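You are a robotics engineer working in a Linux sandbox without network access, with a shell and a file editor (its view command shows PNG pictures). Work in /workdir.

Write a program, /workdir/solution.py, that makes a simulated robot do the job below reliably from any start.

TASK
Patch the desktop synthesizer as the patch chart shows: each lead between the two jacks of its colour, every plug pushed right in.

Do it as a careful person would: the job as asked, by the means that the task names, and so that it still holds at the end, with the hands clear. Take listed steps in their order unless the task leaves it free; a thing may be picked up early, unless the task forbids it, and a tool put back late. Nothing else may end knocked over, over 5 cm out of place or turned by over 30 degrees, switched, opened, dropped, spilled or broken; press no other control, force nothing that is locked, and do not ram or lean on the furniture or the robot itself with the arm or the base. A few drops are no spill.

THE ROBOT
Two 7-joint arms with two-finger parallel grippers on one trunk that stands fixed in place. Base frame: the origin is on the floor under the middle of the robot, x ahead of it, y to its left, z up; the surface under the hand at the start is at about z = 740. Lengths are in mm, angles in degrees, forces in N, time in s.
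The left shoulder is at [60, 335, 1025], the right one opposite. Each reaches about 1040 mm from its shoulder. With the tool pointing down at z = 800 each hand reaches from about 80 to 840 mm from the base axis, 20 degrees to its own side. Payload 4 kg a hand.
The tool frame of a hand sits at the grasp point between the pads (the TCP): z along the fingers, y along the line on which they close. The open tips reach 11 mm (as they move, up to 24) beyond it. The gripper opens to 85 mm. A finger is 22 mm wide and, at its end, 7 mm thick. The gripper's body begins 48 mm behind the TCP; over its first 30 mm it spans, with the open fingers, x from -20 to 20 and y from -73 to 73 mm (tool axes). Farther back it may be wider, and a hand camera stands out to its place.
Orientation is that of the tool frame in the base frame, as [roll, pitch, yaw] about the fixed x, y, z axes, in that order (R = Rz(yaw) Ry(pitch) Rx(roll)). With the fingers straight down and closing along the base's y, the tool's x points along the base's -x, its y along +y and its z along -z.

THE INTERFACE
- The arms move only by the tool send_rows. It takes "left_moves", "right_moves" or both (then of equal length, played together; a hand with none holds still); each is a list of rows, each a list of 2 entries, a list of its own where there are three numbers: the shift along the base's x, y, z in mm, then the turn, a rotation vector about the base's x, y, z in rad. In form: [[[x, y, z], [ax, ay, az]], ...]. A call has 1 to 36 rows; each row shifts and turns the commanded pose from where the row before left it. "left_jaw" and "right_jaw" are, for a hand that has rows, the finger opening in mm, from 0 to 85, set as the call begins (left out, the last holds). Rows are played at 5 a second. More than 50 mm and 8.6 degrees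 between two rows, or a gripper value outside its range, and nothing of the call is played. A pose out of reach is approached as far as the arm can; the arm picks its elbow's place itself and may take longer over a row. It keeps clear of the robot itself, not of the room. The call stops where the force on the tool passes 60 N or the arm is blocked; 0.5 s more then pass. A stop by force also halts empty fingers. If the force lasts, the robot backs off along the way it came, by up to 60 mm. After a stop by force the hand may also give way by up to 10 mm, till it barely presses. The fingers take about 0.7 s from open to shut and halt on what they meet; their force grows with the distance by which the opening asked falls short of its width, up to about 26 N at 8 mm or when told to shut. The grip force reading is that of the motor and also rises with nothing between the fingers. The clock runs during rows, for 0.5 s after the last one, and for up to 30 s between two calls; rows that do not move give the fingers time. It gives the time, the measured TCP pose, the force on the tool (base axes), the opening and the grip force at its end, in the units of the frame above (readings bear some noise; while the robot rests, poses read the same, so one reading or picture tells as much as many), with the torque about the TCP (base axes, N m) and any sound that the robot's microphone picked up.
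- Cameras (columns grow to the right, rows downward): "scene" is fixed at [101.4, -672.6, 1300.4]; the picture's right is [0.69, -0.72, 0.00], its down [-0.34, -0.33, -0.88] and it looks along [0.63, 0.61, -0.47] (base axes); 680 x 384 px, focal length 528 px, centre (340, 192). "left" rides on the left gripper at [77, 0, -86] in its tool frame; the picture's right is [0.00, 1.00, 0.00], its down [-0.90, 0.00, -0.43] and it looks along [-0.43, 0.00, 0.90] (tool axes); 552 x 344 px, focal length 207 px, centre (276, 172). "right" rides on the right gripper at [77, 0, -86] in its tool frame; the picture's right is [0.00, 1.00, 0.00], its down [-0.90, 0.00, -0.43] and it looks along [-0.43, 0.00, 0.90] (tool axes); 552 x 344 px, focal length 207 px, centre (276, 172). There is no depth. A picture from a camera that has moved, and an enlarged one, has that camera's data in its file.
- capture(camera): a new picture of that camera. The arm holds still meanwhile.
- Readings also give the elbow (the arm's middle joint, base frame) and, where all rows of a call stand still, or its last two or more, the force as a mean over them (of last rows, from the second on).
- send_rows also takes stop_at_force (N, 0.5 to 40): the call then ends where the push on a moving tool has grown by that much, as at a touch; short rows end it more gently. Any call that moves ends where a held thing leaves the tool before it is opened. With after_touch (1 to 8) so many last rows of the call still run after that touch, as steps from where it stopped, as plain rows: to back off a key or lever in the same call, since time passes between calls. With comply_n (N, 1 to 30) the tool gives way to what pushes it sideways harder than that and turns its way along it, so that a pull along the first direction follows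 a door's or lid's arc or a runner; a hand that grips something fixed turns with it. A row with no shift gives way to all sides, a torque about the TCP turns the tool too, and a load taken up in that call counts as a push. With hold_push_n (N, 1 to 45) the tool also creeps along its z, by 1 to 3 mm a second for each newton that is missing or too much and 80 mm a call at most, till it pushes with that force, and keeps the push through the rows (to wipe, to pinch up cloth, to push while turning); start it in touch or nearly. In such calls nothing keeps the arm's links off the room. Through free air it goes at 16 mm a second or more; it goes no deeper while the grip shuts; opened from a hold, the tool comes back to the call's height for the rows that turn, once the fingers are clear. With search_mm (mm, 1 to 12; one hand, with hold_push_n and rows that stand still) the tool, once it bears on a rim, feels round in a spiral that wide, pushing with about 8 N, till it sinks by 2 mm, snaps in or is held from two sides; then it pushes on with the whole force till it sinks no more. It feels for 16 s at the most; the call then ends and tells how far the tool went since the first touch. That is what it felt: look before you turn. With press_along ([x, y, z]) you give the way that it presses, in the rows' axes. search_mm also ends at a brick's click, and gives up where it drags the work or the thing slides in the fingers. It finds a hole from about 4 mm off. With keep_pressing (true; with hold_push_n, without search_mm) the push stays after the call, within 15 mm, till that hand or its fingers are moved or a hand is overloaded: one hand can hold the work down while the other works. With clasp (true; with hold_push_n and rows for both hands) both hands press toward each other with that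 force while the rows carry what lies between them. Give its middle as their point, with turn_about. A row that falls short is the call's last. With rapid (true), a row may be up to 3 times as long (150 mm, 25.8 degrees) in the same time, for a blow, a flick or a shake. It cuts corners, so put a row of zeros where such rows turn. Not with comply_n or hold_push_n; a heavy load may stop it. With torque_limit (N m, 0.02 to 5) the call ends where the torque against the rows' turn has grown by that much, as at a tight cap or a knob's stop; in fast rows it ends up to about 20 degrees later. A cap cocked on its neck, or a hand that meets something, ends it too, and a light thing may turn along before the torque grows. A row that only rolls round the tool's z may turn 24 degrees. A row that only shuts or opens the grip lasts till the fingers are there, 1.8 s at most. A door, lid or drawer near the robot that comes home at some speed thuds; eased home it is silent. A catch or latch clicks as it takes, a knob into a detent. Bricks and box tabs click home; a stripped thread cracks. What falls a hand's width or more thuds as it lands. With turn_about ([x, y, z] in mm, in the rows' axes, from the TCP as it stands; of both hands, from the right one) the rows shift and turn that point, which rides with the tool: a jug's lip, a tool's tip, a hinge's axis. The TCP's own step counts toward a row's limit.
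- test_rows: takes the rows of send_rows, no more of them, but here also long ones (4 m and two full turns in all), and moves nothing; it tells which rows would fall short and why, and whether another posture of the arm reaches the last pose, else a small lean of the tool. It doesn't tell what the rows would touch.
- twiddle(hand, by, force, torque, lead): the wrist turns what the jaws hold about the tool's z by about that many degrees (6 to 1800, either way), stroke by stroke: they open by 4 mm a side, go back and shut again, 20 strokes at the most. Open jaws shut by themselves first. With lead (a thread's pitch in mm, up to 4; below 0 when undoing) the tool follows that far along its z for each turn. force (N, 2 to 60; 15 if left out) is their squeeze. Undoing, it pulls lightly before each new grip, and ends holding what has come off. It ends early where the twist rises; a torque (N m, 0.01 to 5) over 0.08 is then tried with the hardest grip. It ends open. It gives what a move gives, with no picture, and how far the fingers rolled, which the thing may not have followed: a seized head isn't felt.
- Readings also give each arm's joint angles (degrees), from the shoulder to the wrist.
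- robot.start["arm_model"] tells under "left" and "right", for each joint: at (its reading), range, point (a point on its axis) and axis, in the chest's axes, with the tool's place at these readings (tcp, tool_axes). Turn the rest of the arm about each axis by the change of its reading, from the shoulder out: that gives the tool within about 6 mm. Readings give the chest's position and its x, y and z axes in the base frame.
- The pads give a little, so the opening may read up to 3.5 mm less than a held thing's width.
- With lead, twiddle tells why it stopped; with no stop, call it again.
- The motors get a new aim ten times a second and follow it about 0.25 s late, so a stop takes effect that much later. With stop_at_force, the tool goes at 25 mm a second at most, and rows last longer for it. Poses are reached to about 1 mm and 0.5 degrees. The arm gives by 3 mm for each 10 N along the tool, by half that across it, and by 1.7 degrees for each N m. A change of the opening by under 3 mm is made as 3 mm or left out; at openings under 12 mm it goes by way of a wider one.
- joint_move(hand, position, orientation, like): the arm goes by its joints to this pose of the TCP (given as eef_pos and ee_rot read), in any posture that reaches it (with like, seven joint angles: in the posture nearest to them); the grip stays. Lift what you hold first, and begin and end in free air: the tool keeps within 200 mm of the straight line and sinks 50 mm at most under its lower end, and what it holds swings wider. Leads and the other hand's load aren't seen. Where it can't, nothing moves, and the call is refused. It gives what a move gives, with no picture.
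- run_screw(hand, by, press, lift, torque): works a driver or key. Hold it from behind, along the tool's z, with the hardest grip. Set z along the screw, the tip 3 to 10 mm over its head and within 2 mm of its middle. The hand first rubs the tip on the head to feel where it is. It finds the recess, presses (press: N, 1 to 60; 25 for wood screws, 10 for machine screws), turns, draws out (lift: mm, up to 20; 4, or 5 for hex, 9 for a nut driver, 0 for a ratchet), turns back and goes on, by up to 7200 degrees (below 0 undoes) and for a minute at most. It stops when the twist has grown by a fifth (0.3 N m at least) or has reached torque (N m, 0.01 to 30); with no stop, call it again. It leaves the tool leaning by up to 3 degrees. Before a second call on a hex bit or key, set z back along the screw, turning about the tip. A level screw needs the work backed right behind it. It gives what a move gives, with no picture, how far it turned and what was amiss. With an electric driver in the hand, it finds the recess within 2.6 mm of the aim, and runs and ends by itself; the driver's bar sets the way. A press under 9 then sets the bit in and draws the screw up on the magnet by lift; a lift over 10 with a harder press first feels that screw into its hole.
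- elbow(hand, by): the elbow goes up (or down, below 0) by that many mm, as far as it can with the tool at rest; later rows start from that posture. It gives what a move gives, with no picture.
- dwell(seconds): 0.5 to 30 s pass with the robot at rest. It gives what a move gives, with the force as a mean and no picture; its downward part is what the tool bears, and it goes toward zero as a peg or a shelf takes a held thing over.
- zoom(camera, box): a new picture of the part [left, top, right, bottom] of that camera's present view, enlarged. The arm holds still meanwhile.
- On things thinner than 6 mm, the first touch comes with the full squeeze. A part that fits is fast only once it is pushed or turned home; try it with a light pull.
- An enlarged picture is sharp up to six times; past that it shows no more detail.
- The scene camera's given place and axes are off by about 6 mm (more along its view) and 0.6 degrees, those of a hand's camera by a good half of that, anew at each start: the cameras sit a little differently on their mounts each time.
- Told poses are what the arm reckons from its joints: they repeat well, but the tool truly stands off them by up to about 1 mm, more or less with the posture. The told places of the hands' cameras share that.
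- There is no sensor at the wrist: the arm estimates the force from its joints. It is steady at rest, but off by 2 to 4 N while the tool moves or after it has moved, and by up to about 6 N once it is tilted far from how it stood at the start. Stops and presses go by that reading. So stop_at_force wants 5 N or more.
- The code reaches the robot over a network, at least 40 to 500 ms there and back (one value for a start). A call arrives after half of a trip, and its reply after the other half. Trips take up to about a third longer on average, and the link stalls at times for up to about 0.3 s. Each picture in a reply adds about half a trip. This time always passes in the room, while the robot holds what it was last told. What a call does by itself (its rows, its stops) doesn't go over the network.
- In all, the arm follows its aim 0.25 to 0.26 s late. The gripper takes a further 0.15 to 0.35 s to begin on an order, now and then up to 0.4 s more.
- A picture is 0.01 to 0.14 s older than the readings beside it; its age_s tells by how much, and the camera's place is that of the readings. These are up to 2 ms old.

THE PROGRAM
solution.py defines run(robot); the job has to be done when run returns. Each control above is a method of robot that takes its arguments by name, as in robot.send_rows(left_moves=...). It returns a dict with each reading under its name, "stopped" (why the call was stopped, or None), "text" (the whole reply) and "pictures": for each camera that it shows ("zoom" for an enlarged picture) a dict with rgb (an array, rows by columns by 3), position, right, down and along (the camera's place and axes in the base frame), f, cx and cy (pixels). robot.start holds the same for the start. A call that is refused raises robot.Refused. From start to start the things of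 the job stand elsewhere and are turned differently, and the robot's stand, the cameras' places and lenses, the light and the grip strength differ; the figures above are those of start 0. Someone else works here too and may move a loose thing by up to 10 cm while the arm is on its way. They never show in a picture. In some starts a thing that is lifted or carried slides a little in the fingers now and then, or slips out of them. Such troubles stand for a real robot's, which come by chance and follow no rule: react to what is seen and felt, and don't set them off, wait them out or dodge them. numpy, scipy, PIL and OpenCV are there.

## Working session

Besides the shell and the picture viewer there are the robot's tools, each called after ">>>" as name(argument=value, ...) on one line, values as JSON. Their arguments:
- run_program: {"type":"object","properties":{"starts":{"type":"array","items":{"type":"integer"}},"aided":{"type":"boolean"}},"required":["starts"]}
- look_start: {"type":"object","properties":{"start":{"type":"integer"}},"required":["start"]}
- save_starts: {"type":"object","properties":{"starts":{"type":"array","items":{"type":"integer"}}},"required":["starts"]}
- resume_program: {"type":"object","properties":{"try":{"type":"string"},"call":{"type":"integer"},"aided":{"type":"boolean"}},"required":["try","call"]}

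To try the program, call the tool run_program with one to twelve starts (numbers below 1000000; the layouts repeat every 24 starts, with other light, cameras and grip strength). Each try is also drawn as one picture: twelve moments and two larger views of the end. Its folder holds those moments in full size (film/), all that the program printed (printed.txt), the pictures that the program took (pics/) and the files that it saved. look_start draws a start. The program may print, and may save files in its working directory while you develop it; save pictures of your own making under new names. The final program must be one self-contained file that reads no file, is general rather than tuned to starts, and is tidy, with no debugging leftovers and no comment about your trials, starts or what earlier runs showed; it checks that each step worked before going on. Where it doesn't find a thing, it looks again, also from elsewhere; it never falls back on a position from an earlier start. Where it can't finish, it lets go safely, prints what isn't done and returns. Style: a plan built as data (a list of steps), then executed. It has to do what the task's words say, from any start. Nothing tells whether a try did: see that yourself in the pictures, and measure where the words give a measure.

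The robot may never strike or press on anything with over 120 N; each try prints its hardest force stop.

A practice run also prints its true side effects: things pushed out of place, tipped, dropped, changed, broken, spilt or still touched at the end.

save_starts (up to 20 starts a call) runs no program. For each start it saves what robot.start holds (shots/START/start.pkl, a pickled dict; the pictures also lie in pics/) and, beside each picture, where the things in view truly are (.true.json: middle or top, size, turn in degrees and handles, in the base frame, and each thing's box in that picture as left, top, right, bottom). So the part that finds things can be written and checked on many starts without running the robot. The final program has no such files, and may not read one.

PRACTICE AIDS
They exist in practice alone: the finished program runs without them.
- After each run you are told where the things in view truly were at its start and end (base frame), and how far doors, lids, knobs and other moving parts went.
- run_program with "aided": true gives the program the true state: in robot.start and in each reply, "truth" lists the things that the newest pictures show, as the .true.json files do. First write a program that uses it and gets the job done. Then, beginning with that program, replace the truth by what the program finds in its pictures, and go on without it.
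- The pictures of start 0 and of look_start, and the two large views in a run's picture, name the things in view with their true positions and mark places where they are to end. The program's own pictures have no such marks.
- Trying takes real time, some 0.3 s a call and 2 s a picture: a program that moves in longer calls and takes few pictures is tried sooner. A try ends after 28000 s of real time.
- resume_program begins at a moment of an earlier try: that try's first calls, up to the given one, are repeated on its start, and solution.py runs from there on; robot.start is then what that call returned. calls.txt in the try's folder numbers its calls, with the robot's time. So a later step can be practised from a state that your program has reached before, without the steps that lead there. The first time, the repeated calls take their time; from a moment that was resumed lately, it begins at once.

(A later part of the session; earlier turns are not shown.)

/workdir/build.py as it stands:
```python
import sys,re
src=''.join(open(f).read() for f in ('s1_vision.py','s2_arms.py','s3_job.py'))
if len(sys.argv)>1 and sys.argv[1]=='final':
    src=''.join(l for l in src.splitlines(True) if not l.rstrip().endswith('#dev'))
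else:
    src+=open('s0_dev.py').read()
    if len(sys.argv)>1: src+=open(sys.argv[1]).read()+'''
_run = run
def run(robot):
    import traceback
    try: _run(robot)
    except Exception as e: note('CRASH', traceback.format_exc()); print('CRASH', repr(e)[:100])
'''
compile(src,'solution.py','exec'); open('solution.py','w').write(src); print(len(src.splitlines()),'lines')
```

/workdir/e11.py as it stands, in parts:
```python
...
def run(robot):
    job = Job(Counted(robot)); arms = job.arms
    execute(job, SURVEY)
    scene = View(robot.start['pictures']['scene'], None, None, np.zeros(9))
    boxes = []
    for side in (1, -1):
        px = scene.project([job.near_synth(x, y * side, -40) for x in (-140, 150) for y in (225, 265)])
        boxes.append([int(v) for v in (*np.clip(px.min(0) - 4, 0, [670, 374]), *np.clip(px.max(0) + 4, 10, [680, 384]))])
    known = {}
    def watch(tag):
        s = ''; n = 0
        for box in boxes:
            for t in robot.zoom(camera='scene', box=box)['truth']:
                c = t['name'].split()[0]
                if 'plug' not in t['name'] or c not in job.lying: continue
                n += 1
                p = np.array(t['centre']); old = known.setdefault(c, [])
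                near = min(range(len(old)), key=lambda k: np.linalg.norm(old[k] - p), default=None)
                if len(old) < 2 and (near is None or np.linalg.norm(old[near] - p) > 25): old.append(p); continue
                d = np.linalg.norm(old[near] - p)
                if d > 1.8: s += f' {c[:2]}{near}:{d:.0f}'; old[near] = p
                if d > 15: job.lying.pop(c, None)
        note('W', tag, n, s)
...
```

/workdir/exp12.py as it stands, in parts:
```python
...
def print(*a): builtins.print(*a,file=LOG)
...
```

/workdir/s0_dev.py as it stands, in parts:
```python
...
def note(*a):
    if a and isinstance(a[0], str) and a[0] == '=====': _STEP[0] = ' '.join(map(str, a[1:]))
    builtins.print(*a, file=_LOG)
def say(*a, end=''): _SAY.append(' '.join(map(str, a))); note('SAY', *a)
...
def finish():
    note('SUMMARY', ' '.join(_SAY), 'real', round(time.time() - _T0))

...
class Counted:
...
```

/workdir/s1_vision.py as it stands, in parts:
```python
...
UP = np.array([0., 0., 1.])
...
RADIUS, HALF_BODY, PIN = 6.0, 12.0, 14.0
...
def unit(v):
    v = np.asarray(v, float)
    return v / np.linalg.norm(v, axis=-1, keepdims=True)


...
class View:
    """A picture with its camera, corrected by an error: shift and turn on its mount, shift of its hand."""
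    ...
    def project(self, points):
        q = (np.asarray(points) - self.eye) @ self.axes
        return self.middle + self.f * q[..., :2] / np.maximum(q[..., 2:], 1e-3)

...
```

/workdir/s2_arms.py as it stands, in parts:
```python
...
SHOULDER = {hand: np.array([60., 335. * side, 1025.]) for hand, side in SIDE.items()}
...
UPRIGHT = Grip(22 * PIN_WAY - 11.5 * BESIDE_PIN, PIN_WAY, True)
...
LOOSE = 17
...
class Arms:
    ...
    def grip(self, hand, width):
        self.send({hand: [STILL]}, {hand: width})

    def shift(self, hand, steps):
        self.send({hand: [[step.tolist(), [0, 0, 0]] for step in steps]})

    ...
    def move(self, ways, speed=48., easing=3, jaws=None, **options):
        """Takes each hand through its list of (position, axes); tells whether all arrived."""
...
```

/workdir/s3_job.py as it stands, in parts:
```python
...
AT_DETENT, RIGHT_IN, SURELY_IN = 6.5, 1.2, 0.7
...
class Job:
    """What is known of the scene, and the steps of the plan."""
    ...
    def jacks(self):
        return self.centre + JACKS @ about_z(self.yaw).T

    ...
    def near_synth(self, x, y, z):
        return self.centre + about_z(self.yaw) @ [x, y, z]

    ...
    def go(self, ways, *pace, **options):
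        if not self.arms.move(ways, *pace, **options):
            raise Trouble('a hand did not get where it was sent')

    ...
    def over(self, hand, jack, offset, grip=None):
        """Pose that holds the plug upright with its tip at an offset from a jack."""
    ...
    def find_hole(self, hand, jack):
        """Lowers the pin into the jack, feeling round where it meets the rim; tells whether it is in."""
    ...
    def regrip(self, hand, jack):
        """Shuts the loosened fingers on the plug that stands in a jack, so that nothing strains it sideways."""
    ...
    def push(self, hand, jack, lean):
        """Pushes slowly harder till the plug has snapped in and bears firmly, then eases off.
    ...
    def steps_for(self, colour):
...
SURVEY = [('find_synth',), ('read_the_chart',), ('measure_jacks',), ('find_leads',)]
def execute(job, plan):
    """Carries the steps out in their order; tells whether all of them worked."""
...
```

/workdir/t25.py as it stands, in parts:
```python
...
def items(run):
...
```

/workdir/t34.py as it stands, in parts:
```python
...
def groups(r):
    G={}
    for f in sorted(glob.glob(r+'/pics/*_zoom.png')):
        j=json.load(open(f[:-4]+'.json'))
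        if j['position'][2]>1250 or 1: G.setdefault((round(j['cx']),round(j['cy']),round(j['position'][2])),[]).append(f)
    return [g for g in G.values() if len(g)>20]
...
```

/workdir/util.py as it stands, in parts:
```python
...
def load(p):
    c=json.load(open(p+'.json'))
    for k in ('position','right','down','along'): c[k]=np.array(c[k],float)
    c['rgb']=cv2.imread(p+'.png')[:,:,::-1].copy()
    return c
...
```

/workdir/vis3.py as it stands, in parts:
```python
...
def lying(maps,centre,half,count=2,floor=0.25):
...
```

View /workdir/v/a.png

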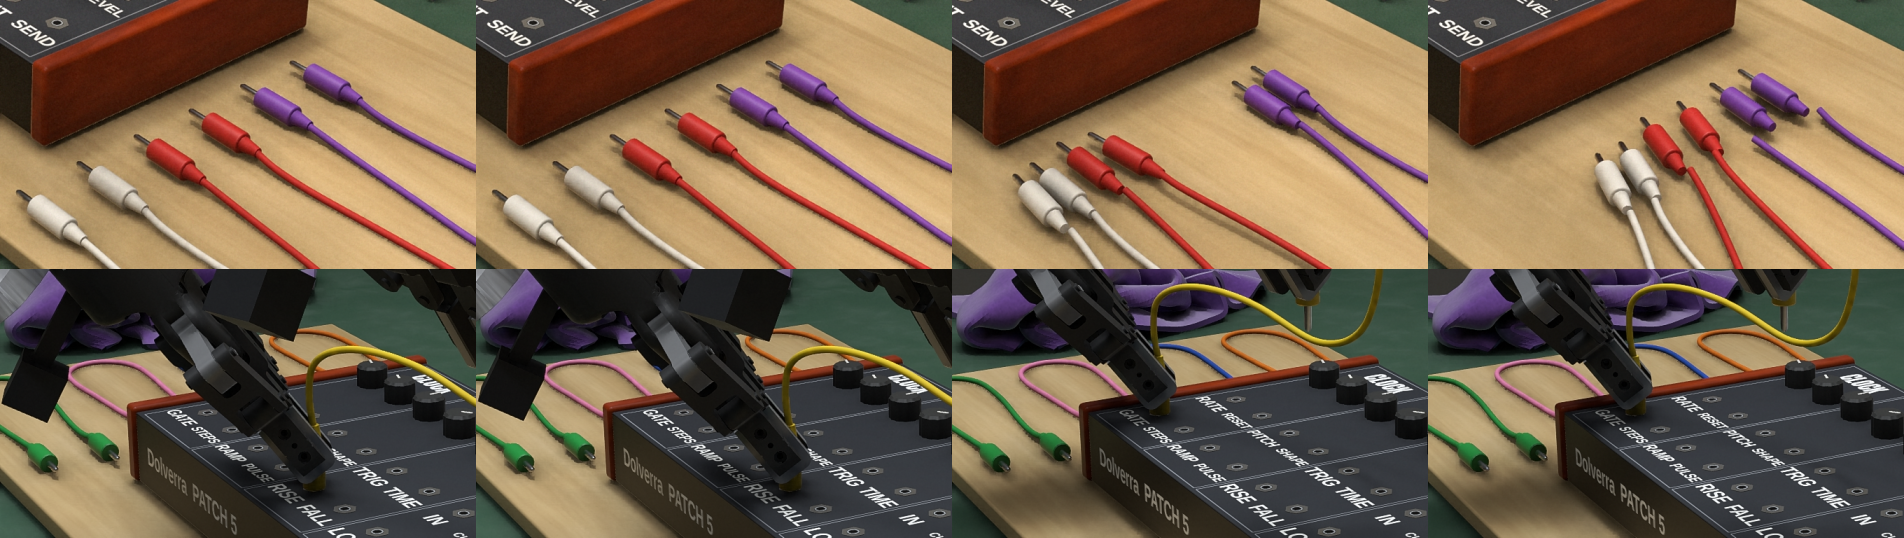

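```bash
cd /workdir; cat > e12.py <<'E'
def twitch(job): pass
def run(robot):
    job = Job(Counted(robot)); arms = job.arms
    execute(job, SURVEY)
    key = {122:'A',124:'B',126:'C',128:'A',131:'B',132:'C',133:'A',134:'B',135:'C',143:'A',146:'B',96:'B'}
    variant = min(CENTRES, key=lambda s: np.linalg.norm(np.subtract(CENTRES[s], np.r_[robot.start['left_eef_pos'], robot.start['right_eef_pos']])))
    variant = key[variant]; say(variant)
    scene = View(robot.start['pictures']['scene'], None, None, np.zeros(9))
    boxes = []
    for side in (1, -1):
        px = scene.project([job.near_synth(x, y * side, -40) for x in (-140, 150) for y in (225, 330)])
        boxes.append([int(v) for v in (*np.clip(px.min(0) - 4, 0, [670, 374]), *np.clip(px.max(0) + 4, 10, [680, 384]))])
    known = {}
    def watch(tag):
        s = ''; n = 0
        for box in boxes:
            for t in robot.zoom(camera='scene', box=box)['truth']:
                c = t['name'].split()[0]
                if 'plug' not in t['name'] or c not in job.lying: continue
                n += 1
                p = np.array(t['centre']); old = known.setdefault(c, [])
                near = min(range(len(old)), key=lambda k: np.linalg.norm(old[k] - p), default=None)
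                if len(old) < 2 and (near is None or np.linalg.norm(old[near] - p) > 25): old.append(p); continue
                d = np.linalg.norm(old[near] - p)
                if d > 1.8: s += f' {c[:2]}{near}:{d:.0f}'; old[near] = p
                if d > 15: job.lying.pop(c, None)
        note('W', tag, n, s)
        if s: say(tag, s)
    execute(job, job.steps_for('yellow')[:3])
    h, jack = 'left', 4
    job.go({h: [job.over(h, jack, o) for o in (100 * UP, 10 * UP)], 'right': [job.over('right', jack, np.array([0, -190, z]), UPRIGHT) for z in (150., 90.)]}, 36)
    watch('ready')
    if not job.find_hole(h, jack): return
    way = 0.28 * unit((SHOULDER[h] - job.jacks[jack]) * [1, 1, 0]) - UP
    def seat():
        arms.snapped = False
        job.push(h, jack, 0.28); arms.grip(h, LOOSE); job.plugged[jack] = 0; job.regrip(h, jack)
    seat()
    count = 0
    for k in range(48):
        if variant == 'C':
            arms.shift(h, ([way * 4.5] * 3 + [0 * UP] + [-way * 4.5] * 3 + [0 * UP]) * 4); count += 4
        else:
            arms.move({h: [job.over(h, jack, -2 * UP)]}, 4, 1)
            if variant == 'A':
                arms.shift(h, ([-UP * 5.5, way * 2.5, way * 2.5, 0 * UP, -way * 2.5, -way * 2.5, UP * 5.5, 0 * UP]) * 4); count += 4
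            else:
                arms.shift(h, ([-UP * 5.5] + [way * 5.25] * 4 + [0 * UP] + [-way * 7] * 2 + [UP * 4.2 - 7 / 3 * (way + UP)] * 3 + [0 * UP]) * 3)
                count += arms.reading['text'].count('snap')
                if k % 3 == 2:
                    if not job.find_hole(h, jack): break
                    seat(); count += 1
        if k % 2: watch(f'{k}/{count}')
        if time.time() - _T0 > 2100: break
    say('END', k, count)
    finish()
E
python3 - <<'E'
import glob,json,re
C={}
for s in (122,124,126,128,131,132,133,134,135,143,146,96):
    r=glob.glob(f'/workdir/runs/036_start{s}')+glob.glob(f'/workdir/runs/029_start{s}')
    import numpy as np
    js=[json.load(open(r[0]+f'/pics/000_{h}.json'))['position'] for h in ('left','right')]
    C[s]=[js[0][0]+77,js[0][1],js[0][2]-86,js[1][0]+77,js[1][1],js[1][2]-86]
print(C)
open('/workdir/e12.py','a').write('CENTRES='+repr({k:[round(x) for x in v] for k,v in C.items()})+'\n')
E
grep -m3 "heard" runs/039_start122/log.txt; python3 build.py e12.py
```

```text
{122: [460.5, 286.2, 1101.1, 446.6, -107.6, 1091.5], 124: [407.3, 213.0, 1103.8, 420.8, -182.2, 1078.1], 126: [508.6, 194.8, 1049.0, 426.7, -172.1, 1106.1], 128: [489.1, 362.1, 1028.0, 528.2, -129.7, 1015.0], 131: [444.6, 123.7, 1071.9, 497.2, -219.1, 1060.2], 132: [440.1, 131.4, 1093.5, 459.9, -289.3, 1041.7], 133: [526.3, 138.6, 1024.2, 468.9, -276.1, 1054.1], 134: [424.9, 174.8, 1064.5, 484.0, -248.8, 1022.2], 135: [504.0, 204.6, 1033.1, 478.7, -259.2, 1030.8], 143: [404.1, 221.2, 1101.6, 423.1, -183.0, 1075.3], 146: [459.0, 291.5, 1102.9, 503.3, -206.5, 1056.0], 96: [526.1, 139.6, 1015.2, 491.2, -233.8, 1061.6]}
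   !! None ['heard: snap']
   !! None ['heard: pop']
   !! None ['heard: snap']
1327 lines
```

>>> run_program(starts=[122,124,126,128,131,132,133,134,135,143,146,96], aided=true)

```text
start 122: the program ran to its end; ended at 528 s after 195 calls; force stops 0; side effects: patch yellow a is still touched; patch yellow b is still touched; picture: runs/040_start122/film.png
truly, at the start (base frame, mm): red synth lead middle [651.0, -215.0, 756.0]; red patch plug middle [635.0, -106.0, 760.0], turned 180.0 degrees; red patch plug middle [673.0, -107.0, 760.0], turned -2.0 degrees; blue synth lead middle [748.0, 475.0, 756.0]; blue patch plug middle [726.0, 368.0, 760.0], turned 176.0 degrees; blue patch plug middle [764.0, 367.0, 760.0], turned 0.0 degrees; yellow synth lead middle [803.0, -219.0, 756.0]; yellow patch plug middle [787.0, -110.0, 760.0], turned 180.0 degrees; yellow patch plug middle [825.0, -112.0, 760.0], turned -3.0 degrees; green synth lead middle [596.0, 480.0, 756.0]; green patch plug middle [574.0, 372.0, 760.0], turned 176.0 degrees; green patch plug middle [612.0, 371.0, 760.0], turned 1.0 degrees; orange synth lead middle [824.0, 473.0, 756.0]; orange patch plug middle [802.0, 365.0, 760.0], turned 177.0 degrees; orange patch plug middle [840.0, 364.0, 760.0], turned 0.0 degrees; purple synth lead middle [727.0, -217.0, 756.0]
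truly, at the end (base frame, mm): red synth lead middle [651.0, -215.0, 756.0]; red patch plug middle [635.0, -106.0, 760.0], turned -180.0 degrees; red patch plug middle [673.0, -107.0, 760.0], turned -3.0 degrees; blue synth lead middle [748.0, 475.0, 756.0]; blue patch plug middle [726.0, 368.0, 760.0], turned 177.0 degrees; blue patch plug middle [763.0, 367.0, 760.0], turned -1.0 degrees; yellow synth lead middle [672.0, 39.0, 904.0]; yellow patch plug middle [645.0, -38.0, 921.0], turned 19.0 degrees; yellow patch plug middle [640.0, 149.0, 820.0], turned -177.0 degrees; green synth lead middle [596.0, 480.0, 756.0]; green patch plug middle [574.0, 372.0, 760.0], turned 177.0 degrees; green patch plug middle [612.0, 371.0, 760.0], turned -1.0 degrees; orange synth lead middle [824.0, 473.0, 756.0]; orange patch plug middle [802.0, 365.0, 760.0], turned 177.0 degrees; orange patch plug middle [839.0, 364.0, 760.0], turned -1.0 degrees; purple synth lead middle [727.0, -217.0, 756.0]

start 124: the program ran to its end; ended at 520 s after 243 calls; force stops 0; side effects: patch yellow a is still touched; patch yellow b is still touched; picture: runs/040_start124/film.png
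truly, at the start (base frame, mm): red synth lead middle [654.0, -217.0, 756.0]; red patch plug middle [636.0, -109.0, 760.0], turned -179.0 degrees; red patch plug middle [674.0, -109.0, 760.0], turned -1.0 degrees; blue synth lead middle [736.0, 474.0, 756.0]; blue patch plug middle [717.0, 366.0, 760.0], turned 177.0 degrees; blue patch plug middle [754.0, 366.0, 760.0], turned 1.0 degrees; yellow synth lead middle [806.0, -219.0, 756.0]; yellow patch plug middle [788.0, -110.0, 760.0], turned -179.0 degrees; yellow patch plug middle [826.0, -111.0, 760.0], turned -1.0 degrees; green synth lead middle [585.0, 476.0, 756.0]; green patch plug middle [565.0, 368.0, 760.0], turned 177.0 degrees; green patch plug middle [602.0, 367.0, 760.0], turned 2.0 degrees; orange synth lead middle [812.0, 474.0, 756.0]; orange patch plug middle [793.0, 366.0, 760.0], turned 178.0 degrees; orange patch plug middle [830.0, 365.0, 760.0], turned 1.0 degrees; purple synth lead middle [730.0, -218.0, 756.0]
truly, at the end (base frame, mm): red synth lead middle [654.0, -217.0, 756.0]; red patch plug middle [636.0, -109.0, 760.0], turned -179.0 degrees; red patch plug middle [674.0, -109.0, 760.0], turned -1.0 degrees; blue synth lead middle [736.0, 474.0, 756.0]; blue patch plug middle [717.0, 366.0, 760.0], turned 178.0 degrees; blue patch plug middle [754.0, 366.0, 760.0], turned 2.0 degrees; yellow synth lead middle [663.0, 34.0, 904.0]; yellow patch plug middle [640.0, -41.0, 920.0], turned 0.0 degrees; yellow patch plug middle [634.0, 147.0, 824.0], turned -178.0 degrees; green synth lead middle [585.0, 476.0, 756.0]; green patch plug middle [565.0, 368.0, 760.0], turned 178.0 degrees; green patch plug middle [602.0, 367.0, 760.0], turned 0.0 degrees; orange synth lead middle [812.0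, 474.0, 756.0]; orange patch plug middle [793.0, 366.0, 760.0], turned 179.0 degrees; orange patch plug middle [830.0, 365.0, 760.0], turned 0.0 degrees; purple synth lead middle [730.0, -218.0, 756.0]

start 126: the program ran to its end; ended at 450 s after 146 calls; force stops 0; side effects: patch yellow a is still touched; patch yellow b is still touched; picture: runs/040_start126/film.png
truly, at the start (base frame, mm): red synth lead middle [661.0, -271.0, 756.0]; red patch plug middle [641.0, -163.0, 760.0], turned -178.0 degrees; red patch plug middle [679.0, -163.0, 760.0], turned 0.0 degrees; blue synth lead middle [731.0, 422.0, 756.0]; blue patch plug middle [713.0, 313.0, 760.0], turned 178.0 degrees; blue patch plug middle [751.0, 314.0, 760.0], turned 2.0 degrees; yellow synth lead middle [813.0, -270.0, 756.0]; yellow patch plug middle [793.0, -162.0, 760.0], turned -178.0 degrees; yellow patch plug middle [831.0, -162.0, 760.0], turned 0.0 degrees; green synth lead middle [579.0, 421.0, 756.0]; green patch plug middle [561.0, 312.0, 760.0], turned 178.0 degrees; green patch plug middle [599.0, 312.0, 760.0], turned 3.0 degrees; orange synth lead middle [807.0, 422.0, 756.0]; orange patch plug middle [789.0, 314.0, 760.0], turned 179.0 degrees; orange patch plug middle [827.0, 314.0, 760.0], turned 3.0 degrees; purple synth lead middle [737.0, -271.0, 756.0]
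truly, at the end (base frame, mm): red synth lead middle [661.0, -271.0, 756.0]; red patch plug middle [641.0, -163.0, 760.0], turned -174.0 degrees; red patch plug middle [679.0, -163.0, 760.0], turned 0.0 degrees; blue synth lead middle [731.0, 422.0, 756.0]; blue patch plug middle [713.0, 313.0, 760.0], turned 180.0 degrees; blue patch plug middle [751.0, 314.0, 760.0], turned 1.0 degrees; yellow synth lead middle [668.0, -15.0, 898.0]; yellow patch plug middle [640.0, -97.0, 918.0], turned 42.0 degrees; yellow patch plug middle [637.0, 93.0, 809.0], turned -178.0 degrees; green synth lead middle [579.0, 421.0, 756.0]; green patch plug middle [562.0, 312.0, 760.0], turned 179.0 degrees; green patch plug middle [599.0, 312.0, 760.0], turned 2.0 degrees; orange synth lead middle [807.0, 422.0, 756.0]; orange patch plug middle [790.0, 314.0, 760.0], turned 179.0 degrees; orange patch plug middle [827.0, 314.0, 760.0], turned 1.0 degrees; purple synth lead middle [737.0, -271.0, 756.0]

start 128: the program ran to its end; ended at 571 s after 194 calls; force stops 0; side effects: patch yellow a is still touched; patch yellow b is still touched; picture: runs/040_start128/film.png
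truly, at the start (base frame, mm): red synth lead middle [648.0, -126.0, 756.0]; red patch plug middle [634.0, -17.0, 760.0], turned 179.0 degrees; red patch plug middle [672.0, -18.0, 760.0], turned -3.0 degrees; blue synth lead middle [755.0, 563.0, 756.0]; blue patch plug middle [731.0, 455.0, 760.0], turned 175.0 degrees; blue patch plug middle [769.0, 454.0, 760.0], turned -1.0 degrees; yellow synth lead middle [800.0, -132.0, 756.0]; yellow patch plug middle [786.0, -24.0, 760.0], turned 179.0 degrees; yellow patch plug middle [824.0, -25.0, 760.0], turned -3.0 degrees; green synth lead middle [603.0, 569.0, 756.0]; green patch plug middle [579.0, 462.0, 760.0], turned 175.0 degrees; green patch plug middle [617.0, 460.0, 760.0], turned 0.0 degrees; orange synth lead middle [831.0, 559.0, 756.0]; orange patch plug middle [807.0, 452.0, 760.0], turned 176.0 degrees; orange patch plug middle [845.0, 450.0, 760.0], turned -1.0 degrees; purple synth lead middle [724.0, -129.0, 756.0]
truly, at the end (base frame, mm): red synth lead middle [648.0, -126.0, 756.0]; red patch plug middle [634.0, -17.0, 760.0], turned 178.0 degrees; red patch plug middle [672.0, -18.0, 760.0], turned -3.0 degrees; blue synth lead middle [755.0, 563.0, 756.0]; blue patch plug middle [731.0, 455.0, 760.0], turned 175.0 degrees; blue patch plug middle [769.0, 454.0, 760.0], turned -2.0 degrees; yellow synth lead middle [665.0, 126.0, 901.0]; yellow patch plug middle [649.0, 51.0, 919.0], turned 14.0 degrees; yellow patch plug middle [642.0, 238.0, 822.0], turned 139.0 degrees; green synth lead middle [603.0, 569.0, 756.0]; green patch plug middle [579.0, 462.0, 760.0], turned 176.0 degrees; green patch plug middle [617.0, 460.0, 760.0], turned -2.0 degrees; orange synth lead middle [831.0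, 559.0, 756.0]; orange patch plug middle [807.0, 452.0, 760.0], turned 176.0 degrees; purple synth lead middle [724.0, -129.0, 756.0]; purple patch plug middle [710.0, -20.0, 760.0], turned -179.0 degrees

start 131: the program ran to its end; ended at 150 s after 68 calls; force stops 0; side effects: patch yellow a is still touched; picture: runs/040_start131/film.png
truly, at the start (base frame, mm): red synth lead middle [661.0, -314.0, 756.0]; red patch plug middle [638.0, -206.0, 760.0], turned -176.0 degrees; red patch plug middle [675.0, -205.0, 760.0], turned 1.0 degrees; blue synth lead middle [711.0, 381.0, 756.0]; blue patch plug middle [696.0, 273.0, 760.0], turned 180.0 degrees; blue patch plug middle [734.0, 274.0, 760.0], turned 4.0 degrees; yellow synth lead middle [812.0, -308.0, 756.0]; yellow patch plug middle [789.0, -200.0, 760.0], turned -177.0 degrees; yellow patch plug middle [827.0, -199.0, 760.0], turned 1.0 degrees; green synth lead middle [559.0, 376.0, 756.0]; green patch plug middle [544.0, 267.0, 760.0], turned 180.0 degrees; green patch plug middle [582.0, 268.0, 760.0], turned 5.0 degrees; orange synth lead middle [787.0, 384.0, 756.0]; orange patch plug middle [772.0, 275.0, 760.0], turned -179.0 degrees; orange patch plug middle [810.0, 277.0, 760.0], turned 4.0 degrees; purple synth lead middle [737.0, -311.0, 756.0]
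truly, at the end (base frame, mm): red synth lead middle [661.0, -314.0, 756.0]; red patch plug middle [638.0, -206.0, 760.0], turned -175.0 degrees; red patch plug middle [675.0, -205.0, 760.0], turned 1.0 degrees; blue synth lead middle [711.0, 381.0, 756.0]; blue patch plug middle [696.0, 273.0, 760.0], turned -179.0 degrees; blue patch plug middle [734.0, 274.0, 760.0], turned 2.0 degrees; yellow synth lead middle [654.0, -98.0, 880.0]; yellow patch plug middle [630.0, -139.0, 918.0], turned 19.0 degrees; yellow patch plug middle [592.0, 29.0, 810.0], turned -163.0 degrees; green synth lead middle [559.0, 376.0, 756.0]; green patch plug middle [544.0, 267.0, 760.0], turned 180.0 degrees; green patch plug middle [582.0, 268.0, 760.0], turned 3.0 degrees; orange synth lead middle [787.0, 384.0, 756.0]; orange patch plug middle [772.0, 275.0, 760.0], turned -178.0 degrees; orange patch plug middle [810.0, 277.0, 760.0], turned 3.0 degrees; purple synth lead middle [737.0, -311.0, 756.0]
CRASH Trouble('a yellow plug is not in the fingers')

start 132: the program ran to its end; ended at 431 s after 146 calls; force stops 0; side effects: patch yellow a is still touched; patch yellow b is still touched; picture: runs/040_start132/film.png
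truly, at the start (base frame, mm): red synth lead middle [649.0, -312.0, 756.0]; red patch plug middle [629.0, -204.0, 760.0], turned -178.0 degrees; red patch plug middle [667.0, -204.0, 760.0], turned 0.0 degrees; blue synth lead middle [721.0, 381.0, 756.0]; blue patch plug middle [703.0, 272.0, 760.0], turned 178.0 degrees; blue patch plug middle [741.0, 272.0, 760.0], turned 2.0 degrees; yellow synth lead middle [801.0, -312.0, 756.0]; yellow patch plug middle [781.0, -204.0, 760.0], turned -178.0 degrees; yellow patch plug middle [819.0, -203.0, 760.0], turned -1.0 degrees; green synth lead middle [569.0, 380.0, 756.0]; green patch plug middle [551.0, 271.0, 760.0], turned 178.0 degrees; green patch plug middle [589.0, 272.0, 760.0], turned 3.0 degrees; orange synth lead middle [797.0, 381.0, 756.0]; orange patch plug middle [779.0, 273.0, 760.0], turned 179.0 degrees; orange patch plug middle [817.0, 273.0, 760.0], turned 2.0 degrees; purple synth lead middle [725.0, -312.0, 756.0]
truly, at the end (base frame, mm): red synth lead middle [649.0, -312.0, 756.0]; red patch plug middle [629.0, -204.0, 760.0], turned -178.0 degrees; red patch plug middle [667.0, -204.0, 760.0], turned -1.0 degrees; blue synth lead middle [721.0, 381.0, 756.0]; blue patch plug middle [703.0, 272.0, 760.0], turned 180.0 degrees; blue patch plug middle [741.0, 272.0, 760.0], turned 1.0 degrees; yellow synth lead middle [656.0, -60.0, 897.0]; yellow patch plug middle [631.0, -136.0, 918.0], turned 14.0 degrees; yellow patch plug middle [624.0, 50.0, 809.0], turned -177.0 degrees; green synth lead middle [569.0, 380.0, 756.0]; green patch plug middle [551.0, 271.0, 760.0], turned 180.0 degrees; green patch plug middle [589.0, 272.0, 760.0], turned 2.0 degrees; orange synth lead middle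 [797.0, 381.0, 756.0]; orange patch plug middle [779.0, 272.0, 760.0], turned 180.0 degrees; orange patch plug middle [817.0, 273.0, 760.0], turned 1.0 degrees; purple synth lead middle [725.0, -312.0, 756.0]

start 133: the program ran to its end; ended at 466 s after 194 calls; force stops 0; side effects: patch yellow a is still touched; patch yellow b is still touched; picture: runs/040_start133/film.png
truly, at the start (base frame, mm): red synth lead middle [663.0, -334.0, 756.0]; red patch plug middle [642.0, -226.0, 760.0], turned -178.0 degrees; red patch plug middle [680.0, -226.0, 760.0], turned 0.0 degrees; blue synth lead middle [727.0, 360.0, 756.0]; blue patch plug middle [710.0, 251.0, 760.0], turned 179.0 degrees; blue patch plug middle [748.0, 252.0, 760.0], turned 2.0 degrees; yellow synth lead middle [815.0, -332.0, 756.0]; yellow patch plug middle [794.0, -224.0, 760.0], turned -178.0 degrees; yellow patch plug middle [832.0, -223.0, 760.0], turned 0.0 degrees; green synth lead middle [575.0, 357.0, 756.0]; green patch plug middle [558.0, 249.0, 760.0], turned 178.0 degrees; green patch plug middle [596.0, 249.0, 760.0], turned 3.0 degrees; orange synth lead middle [803.0, 361.0, 756.0]; orange patch plug middle [786.0, 252.0, 760.0], turned 179.0 degrees; orange patch plug middle [824.0, 253.0, 760.0], turned 3.0 degrees; purple synth lead middle [739.0, -333.0, 756.0]
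truly, at the end (base frame, mm): red synth lead middle [663.0, -334.0, 756.0]; red patch plug middle [642.0, -226.0, 760.0], turned -178.0 degrees; red patch plug middle [680.0, -226.0, 760.0], turned -9.0 degrees; blue synth lead middle [727.0, 360.0, 756.0]; blue patch plug middle [710.0, 251.0, 760.0], turned 180.0 degrees; blue patch plug middle [748.0, 252.0, 760.0], turned 1.0 degrees; yellow synth lead middle [660.0, -83.0, 901.0]; yellow patch plug middle [640.0, -160.0, 918.0], turned 26.0 degrees; yellow patch plug middle [637.0, 30.0, 824.0], turned 137.0 degrees; green synth lead middle [575.0, 357.0, 756.0]; green patch plug middle [558.0, 249.0, 760.0], turned -180.0 degrees; green patch plug middle [596.0, 249.0, 760.0], turned 2.0 degrees; orange synth lead middle [803.0, 361.0, 756.0]; orange patch plug middle [786.0, 252.0, 760.0], turned -180.0 degrees; orange patch plug middle [824.0, 253.0, 760.0], turned 2.0 degrees; purple synth lead middle [739.0, -333.0, 756.0]

start 134: the program ran to its end; ended at 506 s after 225 calls; force stops 0; side effects: patch yellow a is still touched; patch yellow b is still touched; picture: runs/040_start134/film.png
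truly, at the start (base frame, mm): red synth lead middle [644.0, -331.0, 756.0]; red patch plug middle [624.0, -223.0, 760.0], turned -178.0 degrees; red patch plug middle [662.0, -223.0, 760.0], turned 0.0 degrees; blue synth lead middle [713.0, 362.0, 756.0]; blue patch plug middle [695.0, 254.0, 760.0], turned 178.0 degrees; blue patch plug middle [733.0, 254.0, 760.0], turned 2.0 degrees; yellow synth lead middle [796.0, -330.0, 756.0]; yellow patch plug middle [776.0, -222.0, 760.0], turned -178.0 degrees; yellow patch plug middle [814.0, -221.0, 760.0], turned 0.0 degrees; green synth lead middle [561.0, 361.0, 756.0]; green patch plug middle [543.0, 252.0, 760.0], turned 178.0 degrees; green patch plug middle [581.0, 252.0, 760.0], turned 3.0 degrees; orange synth lead middle [789.0, 363.0, 756.0]; orange patch plug middle [771.0, 254.0, 760.0], turned 179.0 degrees; orange patch plug middle [809.0, 255.0, 760.0], turned 3.0 degrees; purple synth lead middle [720.0, -331.0, 756.0]
truly, at the end (base frame, mm): red synth lead middle [644.0, -331.0, 756.0]; red patch plug middle [624.0, -223.0, 760.0], turned -178.0 degrees; red patch plug middle [662.0, -223.0, 760.0], turned -1.0 degrees; blue synth lead middle [713.0, 362.0, 756.0]; blue patch plug middle [696.0, 254.0, 760.0], turned 179.0 degrees; blue patch plug middle [733.0, 254.0, 760.0], turned 1.0 degrees; yellow synth lead middle [650.0, -76.0, 903.0]; yellow patch plug middle [624.0, -156.0, 918.0], turned 25.0 degrees; yellow patch plug middle [618.0, 33.0, 821.0], turned -178.0 degrees; green synth lead middle [561.0, 361.0, 756.0]; green patch plug middle [543.0, 252.0, 760.0], turned 179.0 degrees; green patch plug middle [581.0, 253.0, 760.0], turned 2.0 degrees; orange synth lead middle [789.0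, 363.0, 756.0]; orange patch plug middle [771.0, 254.0, 760.0], turned 180.0 degrees; orange patch plug middle [809.0, 254.0, 760.0], turned 3.0 degrees; purple synth lead middle [720.0, -331.0, 756.0]

start 135: the program ran to its end; ended at 466 s after 146 calls; force stops 0; side effects: patch yellow a is still touched; patch yellow b is still touched; picture: runs/040_start135/film.png
truly, at the start (base frame, mm): red synth lead middle [660.0, -329.0, 756.0]; red patch plug middle [638.0, -221.0, 760.0], turned -177.0 degrees; red patch plug middle [676.0, -220.0, 760.0], turned 1.0 degrees; blue synth lead middle [715.0, 366.0, 756.0]; blue patch plug middle [699.0, 257.0, 760.0], turned 179.0 degrees; blue patch plug middle [737.0, 258.0, 760.0], turned 3.0 degrees; yellow synth lead middle [812.0, -324.0, 756.0]; yellow patch plug middle [790.0, -217.0, 760.0], turned -177.0 degrees; yellow patch plug middle [828.0, -216.0, 760.0], turned 1.0 degrees; green synth lead middle [563.0, 361.0, 756.0]; green patch plug middle [547.0, 252.0, 760.0], turned 179.0 degrees; green patch plug middle [585.0, 253.0, 760.0], turned 4.0 degrees; orange synth lead middle [791.0, 368.0, 756.0]; orange patch plug middle [775.0, 259.0, 760.0], turned -180.0 degrees; orange patch plug middle [813.0, 260.0, 760.0], turned 4.0 degrees; purple synth lead middle [736.0, -327.0, 756.0]
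truly, at the end (base frame, mm): red synth lead middle [660.0, -329.0, 756.0]; red patch plug middle [638.0, -221.0, 760.0], turned -177.0 degrees; red patch plug middle [676.0, -220.0, 760.0], turned 1.0 degrees; blue synth lead middle [715.0, 366.0, 756.0]; blue patch plug middle [699.0, 257.0, 760.0], turned -179.0 degrees; blue patch plug middle [737.0, 258.0, 760.0], turned 3.0 degrees; yellow synth lead middle [653.0, -78.0, 897.0]; yellow patch plug middle [634.0, -154.0, 921.0], turned 13.0 degrees; yellow patch plug middle [627.0, 35.0, 809.0], turned 165.0 degrees; green synth lead middle [563.0, 361.0, 756.0]; green patch plug middle [547.0, 252.0, 760.0], turned -179.0 degrees; green patch plug middle [585.0, 253.0, 760.0], turned 5.0 degrees; orange synth lead middle [791.0, 368.0, 756.0]; orange patch plug middle [775.0, 259.0, 760.0], turned -179.0 degrees; orange patch plug middle [813.0, 260.0, 760.0], turned 3.0 degrees; purple synth lead middle [736.0, -327.0, 756.0]

start 143: the program ran to its end; ended at 524 s after 194 calls; force stops 0; side effects: patch yellow a is still touched; patch yellow b is still touched; picture: runs/040_start143/film.png
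truly, at the start (base frame, mm): red synth lead middle [664.0, -220.0, 756.0]; red patch plug middle [645.0, -111.0, 760.0], turned -179.0 degrees; red patch plug middle [683.0, -111.0, 760.0], turned -1.0 degrees; blue synth lead middle [741.0, 473.0, 756.0]; blue patch plug middle [722.0, 365.0, 760.0], turned 178.0 degrees; blue patch plug middle [759.0, 365.0, 760.0], turned 1.0 degrees; yellow synth lead middle [816.0, -220.0, 756.0]; yellow patch plug middle [797.0, -111.0, 760.0], turned -179.0 degrees; yellow patch plug middle [835.0, -111.0, 760.0], turned -1.0 degrees; green synth lead middle [589.0, 473.0, 756.0]; green patch plug middle [570.0, 365.0, 760.0], turned 177.0 degrees; green patch plug middle [607.0, 365.0, 760.0], turned 2.0 degrees; orange synth lead middle [817.0, 473.0, 756.0]; orange patch plug middle [798.0, 365.0, 760.0], turned 178.0 degrees; orange patch plug middle [835.0, 365.0, 760.0], turned 2.0 degrees; purple synth lead middle [740.0, -220.0, 756.0]
truly, at the end (base frame, mm): red synth lead middle [664.0, -220.0, 756.0]; red patch plug middle [645.0, -111.0, 760.0], turned -178.0 degrees; red patch plug middle [683.0, -111.0, 760.0], turned -1.0 degrees; blue synth lead middle [741.0, 473.0, 756.0]; blue patch plug middle [722.0, 365.0, 760.0], turned 180.0 degrees; blue patch plug middle [759.0, 365.0, 760.0], turned 1.0 degrees; yellow synth lead middle [675.0, 30.0, 905.0]; yellow patch plug middle [648.0, -45.0, 919.0], turned -1.0 degrees; yellow patch plug middle [644.0, 145.0, 827.0], turned -178.0 degrees; green synth lead middle [589.0, 473.0, 756.0]; green patch plug middle [570.0, 365.0, 760.0], turned 180.0 degrees; green patch plug middle [607.0, 365.0, 760.0], turned 1.0 degrees; orange synth lead middle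 [817.0, 473.0, 756.0]; orange patch plug middle [798.0, 365.0, 760.0], turned 178.0 degrees; orange patch plug middle [835.0, 365.0, 760.0], turned 0.0 degrees; purple synth lead middle [740.0, -220.0, 756.0]

start 146: the program ran to its end; ended at 559 s after 258 calls; force stops 0; side effects: patch yellow a is still touched; patch yellow b is still touched; picture: runs/040_start146/film.png
truly, at the start (base frame, mm): red synth lead middle [651.0, -215.0, 756.0]; red patch plug middle [635.0, -106.0, 760.0], turned 180.0 degrees; red patch plug middle [673.0, -107.0, 760.0], turned -2.0 degrees; blue synth lead middle [748.0, 475.0, 756.0]; blue patch plug middle [726.0, 368.0, 760.0], turned 176.0 degrees; blue patch plug middle [764.0, 367.0, 760.0], turned 0.0 degrees; yellow synth lead middle [803.0, -219.0, 756.0]; yellow patch plug middle [787.0, -110.0, 760.0], turned 180.0 degrees; yellow patch plug middle [825.0, -112.0, 760.0], turned -3.0 degrees; green synth lead middle [596.0, 480.0, 756.0]; green patch plug middle [574.0, 372.0, 760.0], turned 176.0 degrees; green patch plug middle [612.0, 371.0, 760.0], turned 1.0 degrees; orange synth lead middle [824.0, 473.0, 756.0]; orange patch plug middle [802.0, 365.0, 760.0], turned 177.0 degrees; orange patch plug middle [840.0, 364.0, 760.0], turned 0.0 degrees; purple synth lead middle [727.0, -217.0, 756.0]
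truly, at the end (base frame, mm): red synth lead middle [651.0, -215.0, 756.0]; red patch plug middle [635.0, -106.0, 760.0], turned 179.0 degrees; red patch plug middle [673.0, -107.0, 760.0], turned -8.0 degrees; blue synth lead middle [748.0, 475.0, 756.0]; blue patch plug middle [726.0, 368.0, 760.0], turned 177.0 degrees; blue patch plug middle [763.0, 367.0, 760.0], turned -1.0 degrees; yellow synth lead middle [659.0, 38.0, 896.0]; yellow patch plug middle [645.0, -39.0, 919.0], turned 18.0 degrees; yellow patch plug middle [640.0, 150.0, 809.0], turned 137.0 degrees; green synth lead middle [596.0, 480.0, 756.0]; green patch plug middle [574.0, 372.0, 760.0], turned 177.0 degrees; green patch plug middle [611.0, 371.0, 760.0], turned 0.0 degrees; orange synth lead middle [824.0, 473.0, 756.0]; orange patch plug middle [802.0, 365.0, 760.0], turned 177.0 degrees; orange patch plug middle [839.0, 364.0, 760.0], turned 0.0 degrees; purple synth lead middle [727.0, -217.0, 756.0]

start 96: the program ran to its end; ended at 176 s after 86 calls; force stops 0; side effects: patch yellow a is still touched; picture: runs/040_start96/film.png
truly, at the start (base frame, mm): red synth lead middle [660.0, -328.0, 756.0]; red patch plug middle [640.0, -220.0, 760.0], turned -178.0 degrees; red patch plug middle [678.0, -220.0, 760.0], turned 0.0 degrees; blue synth lead middle [730.0, 365.0, 756.0]; blue patch plug middle [712.0, 256.0, 760.0], turned 178.0 degrees; blue patch plug middle [750.0, 257.0, 760.0], turned 2.0 degrees; yellow synth lead middle [812.0, -327.0, 756.0]; yellow patch plug middle [792.0, -219.0, 760.0], turned -178.0 degrees; yellow patch plug middle [830.0, -219.0, 760.0], turned 0.0 degrees; green synth lead middle [578.0, 363.0, 756.0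]; green patch plug middle [560.0, 255.0, 760.0], turned 178.0 degrees; green patch plug middle [598.0, 255.0, 760.0], turned 3.0 degrees; orange synth lead middle [806.0, 365.0, 756.0]; orange patch plug middle [788.0, 257.0, 760.0], turned 179.0 degrees; orange patch plug middle [826.0, 257.0, 760.0], turned 3.0 degrees; purple synth lead middle [736.0, -328.0, 756.0]
truly, at the end (base frame, mm): red synth lead middle [660.0, -328.0, 756.0]; red patch plug middle [640.0, -220.0, 760.0], turned -179.0 degrees; red patch plug middle [678.0, -220.0, 760.0], turned 0.0 degrees; blue synth lead middle [730.0, 365.0, 756.0]; blue patch plug middle [712.0, 256.0, 760.0], turned 180.0 degrees; blue patch plug middle [750.0, 257.0, 760.0], turned 1.0 degrees; yellow synth lead middle [682.0, -113.0, 875.0]; yellow patch plug middle [640.0, -154.0, 917.0], turned 42.0 degrees; yellow patch plug middle [638.0, 18.0, 807.0], turned -158.0 degrees; green synth lead middle [578.0, 363.0, 756.0]; green patch plug middle [560.0, 255.0, 760.0], turned 179.0 degrees; green patch plug middle [598.0, 255.0, 760.0], turned 1.0 degrees; orange synth lead middle [806.0, 365.0, 756.0]; orange patch plug middle [788.0, 257.0, 760.0], turned 180.0 degrees; orange patch plug middle [826.0, 257.0, 760.0], turned 1.0 degrees; purple synth lead middle [736.0, -328.0, 756.0]
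CRASH Trouble('a yellow plug is not in the fingers')
```

```bash
cd /workdir; for r in runs/040*; do echo -n "$r "; grep -h "^SAY" $r/log.txt | sed 's/^SAY//' | tr '\n' ' ' | sed 's/POP//g; s/  */ /g' | sed 's/\(^.\{30\}\).*\(.\{60\}$\)/\1 ... \2/'; grep -h "^W .*:" $r/log.txt; grep -o "real [0-9]*" $r/log.txt | tail -1; done
```

```text
runs/040_start122  A yel 1 s 11 px24 px27 END 47 192 real 1933
runs/040_start124  B yel 10 pS14 pS20 yel 11 pS5 ... 1 pS16 yel 10 px12 pS9 pS15 yel 10 px12 pS10 pS16 END 33 11 real 2136
runs/040_start126  C yel 8 pS14 pS19 END 47 192 real 1856
runs/040_start128  A yel 9 pS14 END 47 192 real 1946
runs/040_start131  B yel 9 pS13 pS18 yel 1 s 7 px19 px20 px23 px18 real 173
runs/040_start132  C yel 8 pS10 pS16 END 47 192 real 1727
runs/040_start133  A yel 9 pS11 pS16 END 47 192 real 1946
runs/040_start134  B yel 9 pS14 pS19 yel 9 px12  ... 9 pS14 yel 8 px12 pS10 pS14 yel 11 px14 pS12 pS17 END 30 10 real 2139
runs/040_start135  C yel 8 pS12 pS18 END 47 192 real 1882
runs/040_start143  A yel 1 s 11 pS21 END 47 192 real 2125
runs/040_start146  B yel -1 s 8 px23 pS21 yel 10 ... 15 yel 10 px11 pS7 pS12 pS18 yel 9 px11 pS10 pS16 END 35 12 real 2181
runs/040_start96  B yel 1 s 10 pS11 pS16 yel 3 s 7 px11 px16 px20 px26 yel 14 px13 px18 px22 px24 real 139
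```

```bash
cd /workdir; awk '/^W ready/{f=1} f' runs/040_start134/log.txt | cut -c1-150 | sed -n '12,44p'; echo; sed -n 170,190p runs/039_start126/log.txt | cut -c1-170; echo;  sed -n '149,157p;227,235p' runs/039_start133/log.txt | cut -c1-170
```

```text
   t 83.4 l [606.5, 35.6, 832.9] [-179.9, 35.4, 160.2] F [0.9, 0.6, 0.0] w 17.1 q [19, 42, -18, 106, 98, 18, 78]
   t 84.6 l [606.5, 35.5, 833.0] [-179.9, 35.4, 160.2] F [0.8, 0.7, 0.2] w 11.8 q [19, 42, -18, 106, 98, 18, 78]
   t 86.2 l [606.4, 36.7, 845.8] [-179.9, 35.1, 160.1] F [0.5, 1.6, 1.4] w 11.8 q [19, 40, -19, 105, 90, 17, 86]
   !! None ['heard: pop']
SAY POP
   t 94.1 l [606.2, 37.3, 846.5] [179.9, 34.9, 159.9] F [-0.4, 2.0, 0.8] w 11.8 q [23, 39, -13, 105, 86, 14, 88]
   t 95.0 l [606.0, 36.5, 845.1] [179.9, 34.9, 159.9] F [-0.2, 2.8, 1.2] w 11.8 q [23, 40, -13, 105, 87, 14, 88]
   t 102.8 l [605.9, 36.6, 846.5] [-179.8, 35.1, 160.0] F [0.7, 0.4, 0.6] w 11.8 q [27, 39, -6, 106, 84, 10, 88]
W 1/0 16 
   t 104.1 l [606.1, 36.4, 845.1] [-179.9, 35.1, 160.0] F [1.0, -0.1, 0.7] w 11.8 q [27, 39, -6, 106, 85, 10, 87]
   t 112.0 l [606.4, 36.5, 846.1] [179.9, 34.8, 159.9] F [-1.0, -0.3, -0.6] w 11.8 q [26, 39, -9, 105, 83, 12, 90]
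   t 114.0 l [606.0, 36.2, 838.1] [179.9, 34.8, 159.9] F [1.0, 1.0, 1.1] w 11.8 q [27, 40, -6, 106, 88, 10, 84]
   !! stopped in row 7 (left hand): the force on the tool changed by as much as was asked; the commanded pose now lies on the row's line, as far along
SAY  yel 9
   t 116.7 l [605.6, 36.3, 836.5] [179.9, 35.4, 159.9] F [-1.9, 0.6, 12.1] w 11.8 q [27, 40, -6, 106, 96, 10, 76]
SAY px12
   t 118.1 l [605.7, 36.5, 832.1] [-179.9, 35.5, 160.0] F [0.6, -1.5, 10.0] w 11.8 q [26, 40, -7, 107, 101, 11, 72]
   !! None ['heard: snap']
SAY pS10
   t 119.6 l [605.5, 36.5, 832.0] [180.0, 35.7, 159.9] F [-1.3, -0.1, 16.0] w 11.8 q [26, 40, -8, 107, 103, 12, 70]
SAY pS16
   t 120.8 l [606.1, 36.3, 832.2] [180.0, 34.8, 159.9] F [-1.1, 0.8, 1.2] w 11.8 q [28, 40, -5, 106, 93, 9, 79]
   t 122.1 l [607.9, 35.9, 833.8] [-179.8, 35.2, 160.1] F [-0.4, 1.3, 0.6] w 17.1 q [28, 40, -5, 106, 96, 9, 76]
   t 122.9 l [605.6, 36.7, 833.5] [179.6, 35.0, 159.8] F [0.8, 1.4, 1.4] w 17.1 q [28, 40, -5, 106, 94, 10, 78]
   t 124.2 l [605.5, 36.7, 833.0] [179.6, 35.0, 159.7] F [0.2, 1.6, 0.6] w 11.8 q [28, 40, -5, 106, 94, 10, 78]
   t 125.6 l [606.7, 36.7, 846.2] [-179.8, 35.1, 160.1] F [-0.6, 0.8, 0.3] w 11.8 q [27, 39, -7, 106, 85, 10, 88]
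   !! None ['heard: pop']
SAY POP
   t 133.5 l [606.2, 36.8, 846.9] [-179.8, 35.0, 160.1] F [0.0, 0.3, -1.5] w 11.8 q [25, 39, -10, 106, 85, 12, 88]
W 3/1 16 
   t 134.9 l [605.8, 36.6, 844.5] [-179.8, 34.9, 160.0] F [-0.6, 1.2, 0.6] w 11.8 q [25, 39, -9, 106, 86, 12, 87]
   t 142.8 l [607.3, 36.4, 845.5] [-180.0, 34.8, 160.0] F [-1.0, -0.4, -0.3] w 11.0 q [25, 39, -10, 105, 84, 12, 90]
   t 143.6 l [605.6, 36.3, 845.5] [179.9, 34.8, 159.9] F [0.1, -1.0, -1.0] w 11.0 q [25, 39, -9, 105, 84, 12, 89]

   t 340.6 l [623.9, 97.1, 827.8] [179.7, 37.9, 159.7] F [3.3, -1.6, 13.9] w 10.8 q [1, 46, -34, 110, 117, 25, 71]
   !! None ['heard: snap']
   t 342.0 l [625.0, 96.7, 828.4] [179.8, 36.5, 159.8] F [0.4, -1.4, -1.5] w 10.8 q [2, 45, -32, 109, 112, 22, 76]
W snap4 16 
   t 344.8 l [626.6, 98.2, 854.2] [179.8, 36.7, 159.9] F [2.4, 2.1, 1.6] w 10.8 q [4, 41, -29, 108, 102, 19, 84]
   !! None ['heard: pop']
SAY POP
W pop4 16 
   t 348.7 l [624.9, 96.7, 834.0] [-180.0, 36.9, 159.9] F [0.6, 0.9, 7.4] w 10.8 q [2, 44, -32, 109, 112, 22, 76]
SAY  yel 14
   t 350.8 l [624.1, 97.1, 827.6] [179.8, 38.4, 159.7] F [1.8, 0.3, 25.6] w 10.8 q [0, 46, -35, 111, 119, 26, 69]
   !! None ['heard: snap']
   t 352.1 l [624.6, 96.9, 828.0] [180.0, 36.9, 159.9] F [-0.2, 1.3, 7.0] w 10.8 q [2, 45, -32, 110, 114, 23, 74]
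W snap4 13  re0:18
   t 355.0 l [626.2, 98.6, 849.2] [-179.8, 36.6, 160.0] F [1.4, 2.3, 0.6] w 10.8 q [4, 41, -29, 109, 104, 19, 82]
   !! None ['heard: pop']
SAY POP
W pop4 12 
   t 358.8 l [623.6, 237.5, 857.4] [-179.9, 36.4, 160.4] F [1.4, 1.8, 2.0] w 10.8 q [-24, 41, -42, 115, 109, 16, 94]
   t 358.8 r [623.6, 38.2, 937.9] [-179.8, 35.2, -159.9] F [-1.0, -0.4, 1.5] w 10.8 q [13, 43, -43, 88, 69, 41, 112]
   t 362.1 l [624.0, 237.0, 833.6] [179.7, 36.6, 159.5] F [1.3, -1.7, 2.8] w 10.8 q [-26, 47, -45, 116, 118, 21, 89]

SAY POP
W pop4 16 
   t 289.4 l [624.0, 33.7, 835.6] [-179.9, 36.8, 160.1] F [1.3, 1.2, 0.2] w 10.9 q [27, 41, -6, 104, 102, 10, 71]
   !! stopped in row 11 (left hand): the force on the tool changed by as much as was asked; the commanded pose now lies on the row's line, as far along as the tool got ["
SAY  yel 11
   t 291.3 l [623.5, 34.0, 829.8] [-179.9, 37.9, 160.0] F [2.2, -0.4, 16.4] w 10.9 q [23, 43, -12, 105, 112, 14, 63]
   !! None ['heard: snap']
   t 293.3 l [624.2, 34.1, 830.2] [-179.7, 36.4, 160.0] F [0.4, -2.4, -1.9] w 10.9 q [27, 42, -5, 104, 102, 9, 71]
W snap4 16  bl0:2
SAY POP
W pop0 16 
   t 354.1 l [621.9, 173.7, 836.1] [-179.8, 36.1, 160.3] F [1.7, -0.1, 0.1] w 10.9 q [25, 37, 16, 115, 59, -15, 122]
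   !! stopped in row 9 (left hand): the force on the tool changed by as much as was asked; the commanded pose now lies on the row's line, as far along as the tool got ["s
SAY  yel 11
   t 356.1 l [621.3, 174.0, 829.3] [-179.9, 37.5, 159.8] F [0.9, 0.5, 17.7] w 10.9 q [28, 39, 22, 117, 54, -20, 127]
   !! None ['heard: snap']
   t 357.3 l [622.0, 173.7, 830.1] [-180.0, 36.0, 159.7] F [0.7, 0.3, -2.4] w 10.9 q [26, 38, 18, 115, 58, -16, 124]
W snap0 16  gr0:2
```

```bash
cd /workdir; python3 - <<'E'
s=open('e12.py').read()
a=s.index("    count = 0\n"); b=s.index("CENTRES=")
new='''    count = 0; rng = np.random.default_rng(1)
    def deep():
        arms.grip(h, LOOSE); arms.move({h: [job.over(h, jack, -(PIN + 7) * UP, UPRIGHT)]}, 5, 1); arms.grip(h, 0)
    sink = 7 if variant == 'C' else 0
    if sink: deep()
    for k in range(400):
        if variant == 'A':
            arms.move({h: [job.over(h, jack, 4 * UP)]}, 6, 1)
            rows = []
            for _ in range(3):
                off = np.r_[rng.uniform(-0.7, 0.7, 2), 0]
                rows += [off] + [-4 * UP] * 4 + [0 * UP] * 2 + [4 * UP] * 4 + [-off]
            arms.shift(h, rows); count += 3
            if k % 3 == 2: watch(f'{k}/{count}')
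        else:
            arms.move({h: [job.over(h, jack, -(2 + sink) * UP)]}, 6, 1)
            arms.snapped = False
            arms.shift(h, [-UP * 5.5] + [way * 3] * 7)
            if not arms.snapped: arms.shift(h, [way * 2] * 2)
            count += arms.snapped
            if not arms.snapped:
                arms.move({h: [job.over(h, jack, -(7.5 + sink) * UP)]}, 8, 1); say('x')
                arms.grip(h, LOOSE); job.plugged[jack] = AT_DETENT; job.regrip(h, jack); seat()
                if sink: deep()
            elif k % 6 == 5:
                arms.move({h: [job.over(h, jack, -(PIN + sink) * UP)]}, 8, 1)
                watch(f'{k}/{count}')
                if sink: arms.grip(h, LOOSE); deep()
                else: arms.grip(h, LOOSE); job.plugged[jack] = 0; job.regrip(h, jack)
        if time.time() - _T0 > 1900: break
    watch('last')
    say('END', k, count)
    finish()
'''
s=s[:a]+new+s[b:]
s=s.replace("key = {122:'A',124:'B',126:'C',128:'A',131:'B',132:'C',133:'A',134:'B',135:'C',143:'A',146:'B',96:'B'}","key = {122:'A',124:'B',126:'C',128:'A',131:'B',132:'C',133:'B',134:'B',135:'C',143:'A',146:'B',96:'C'}")
open('e13.py','w').write(s)
E
python3 build.py e13.py
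```

```text
1342 lines
```

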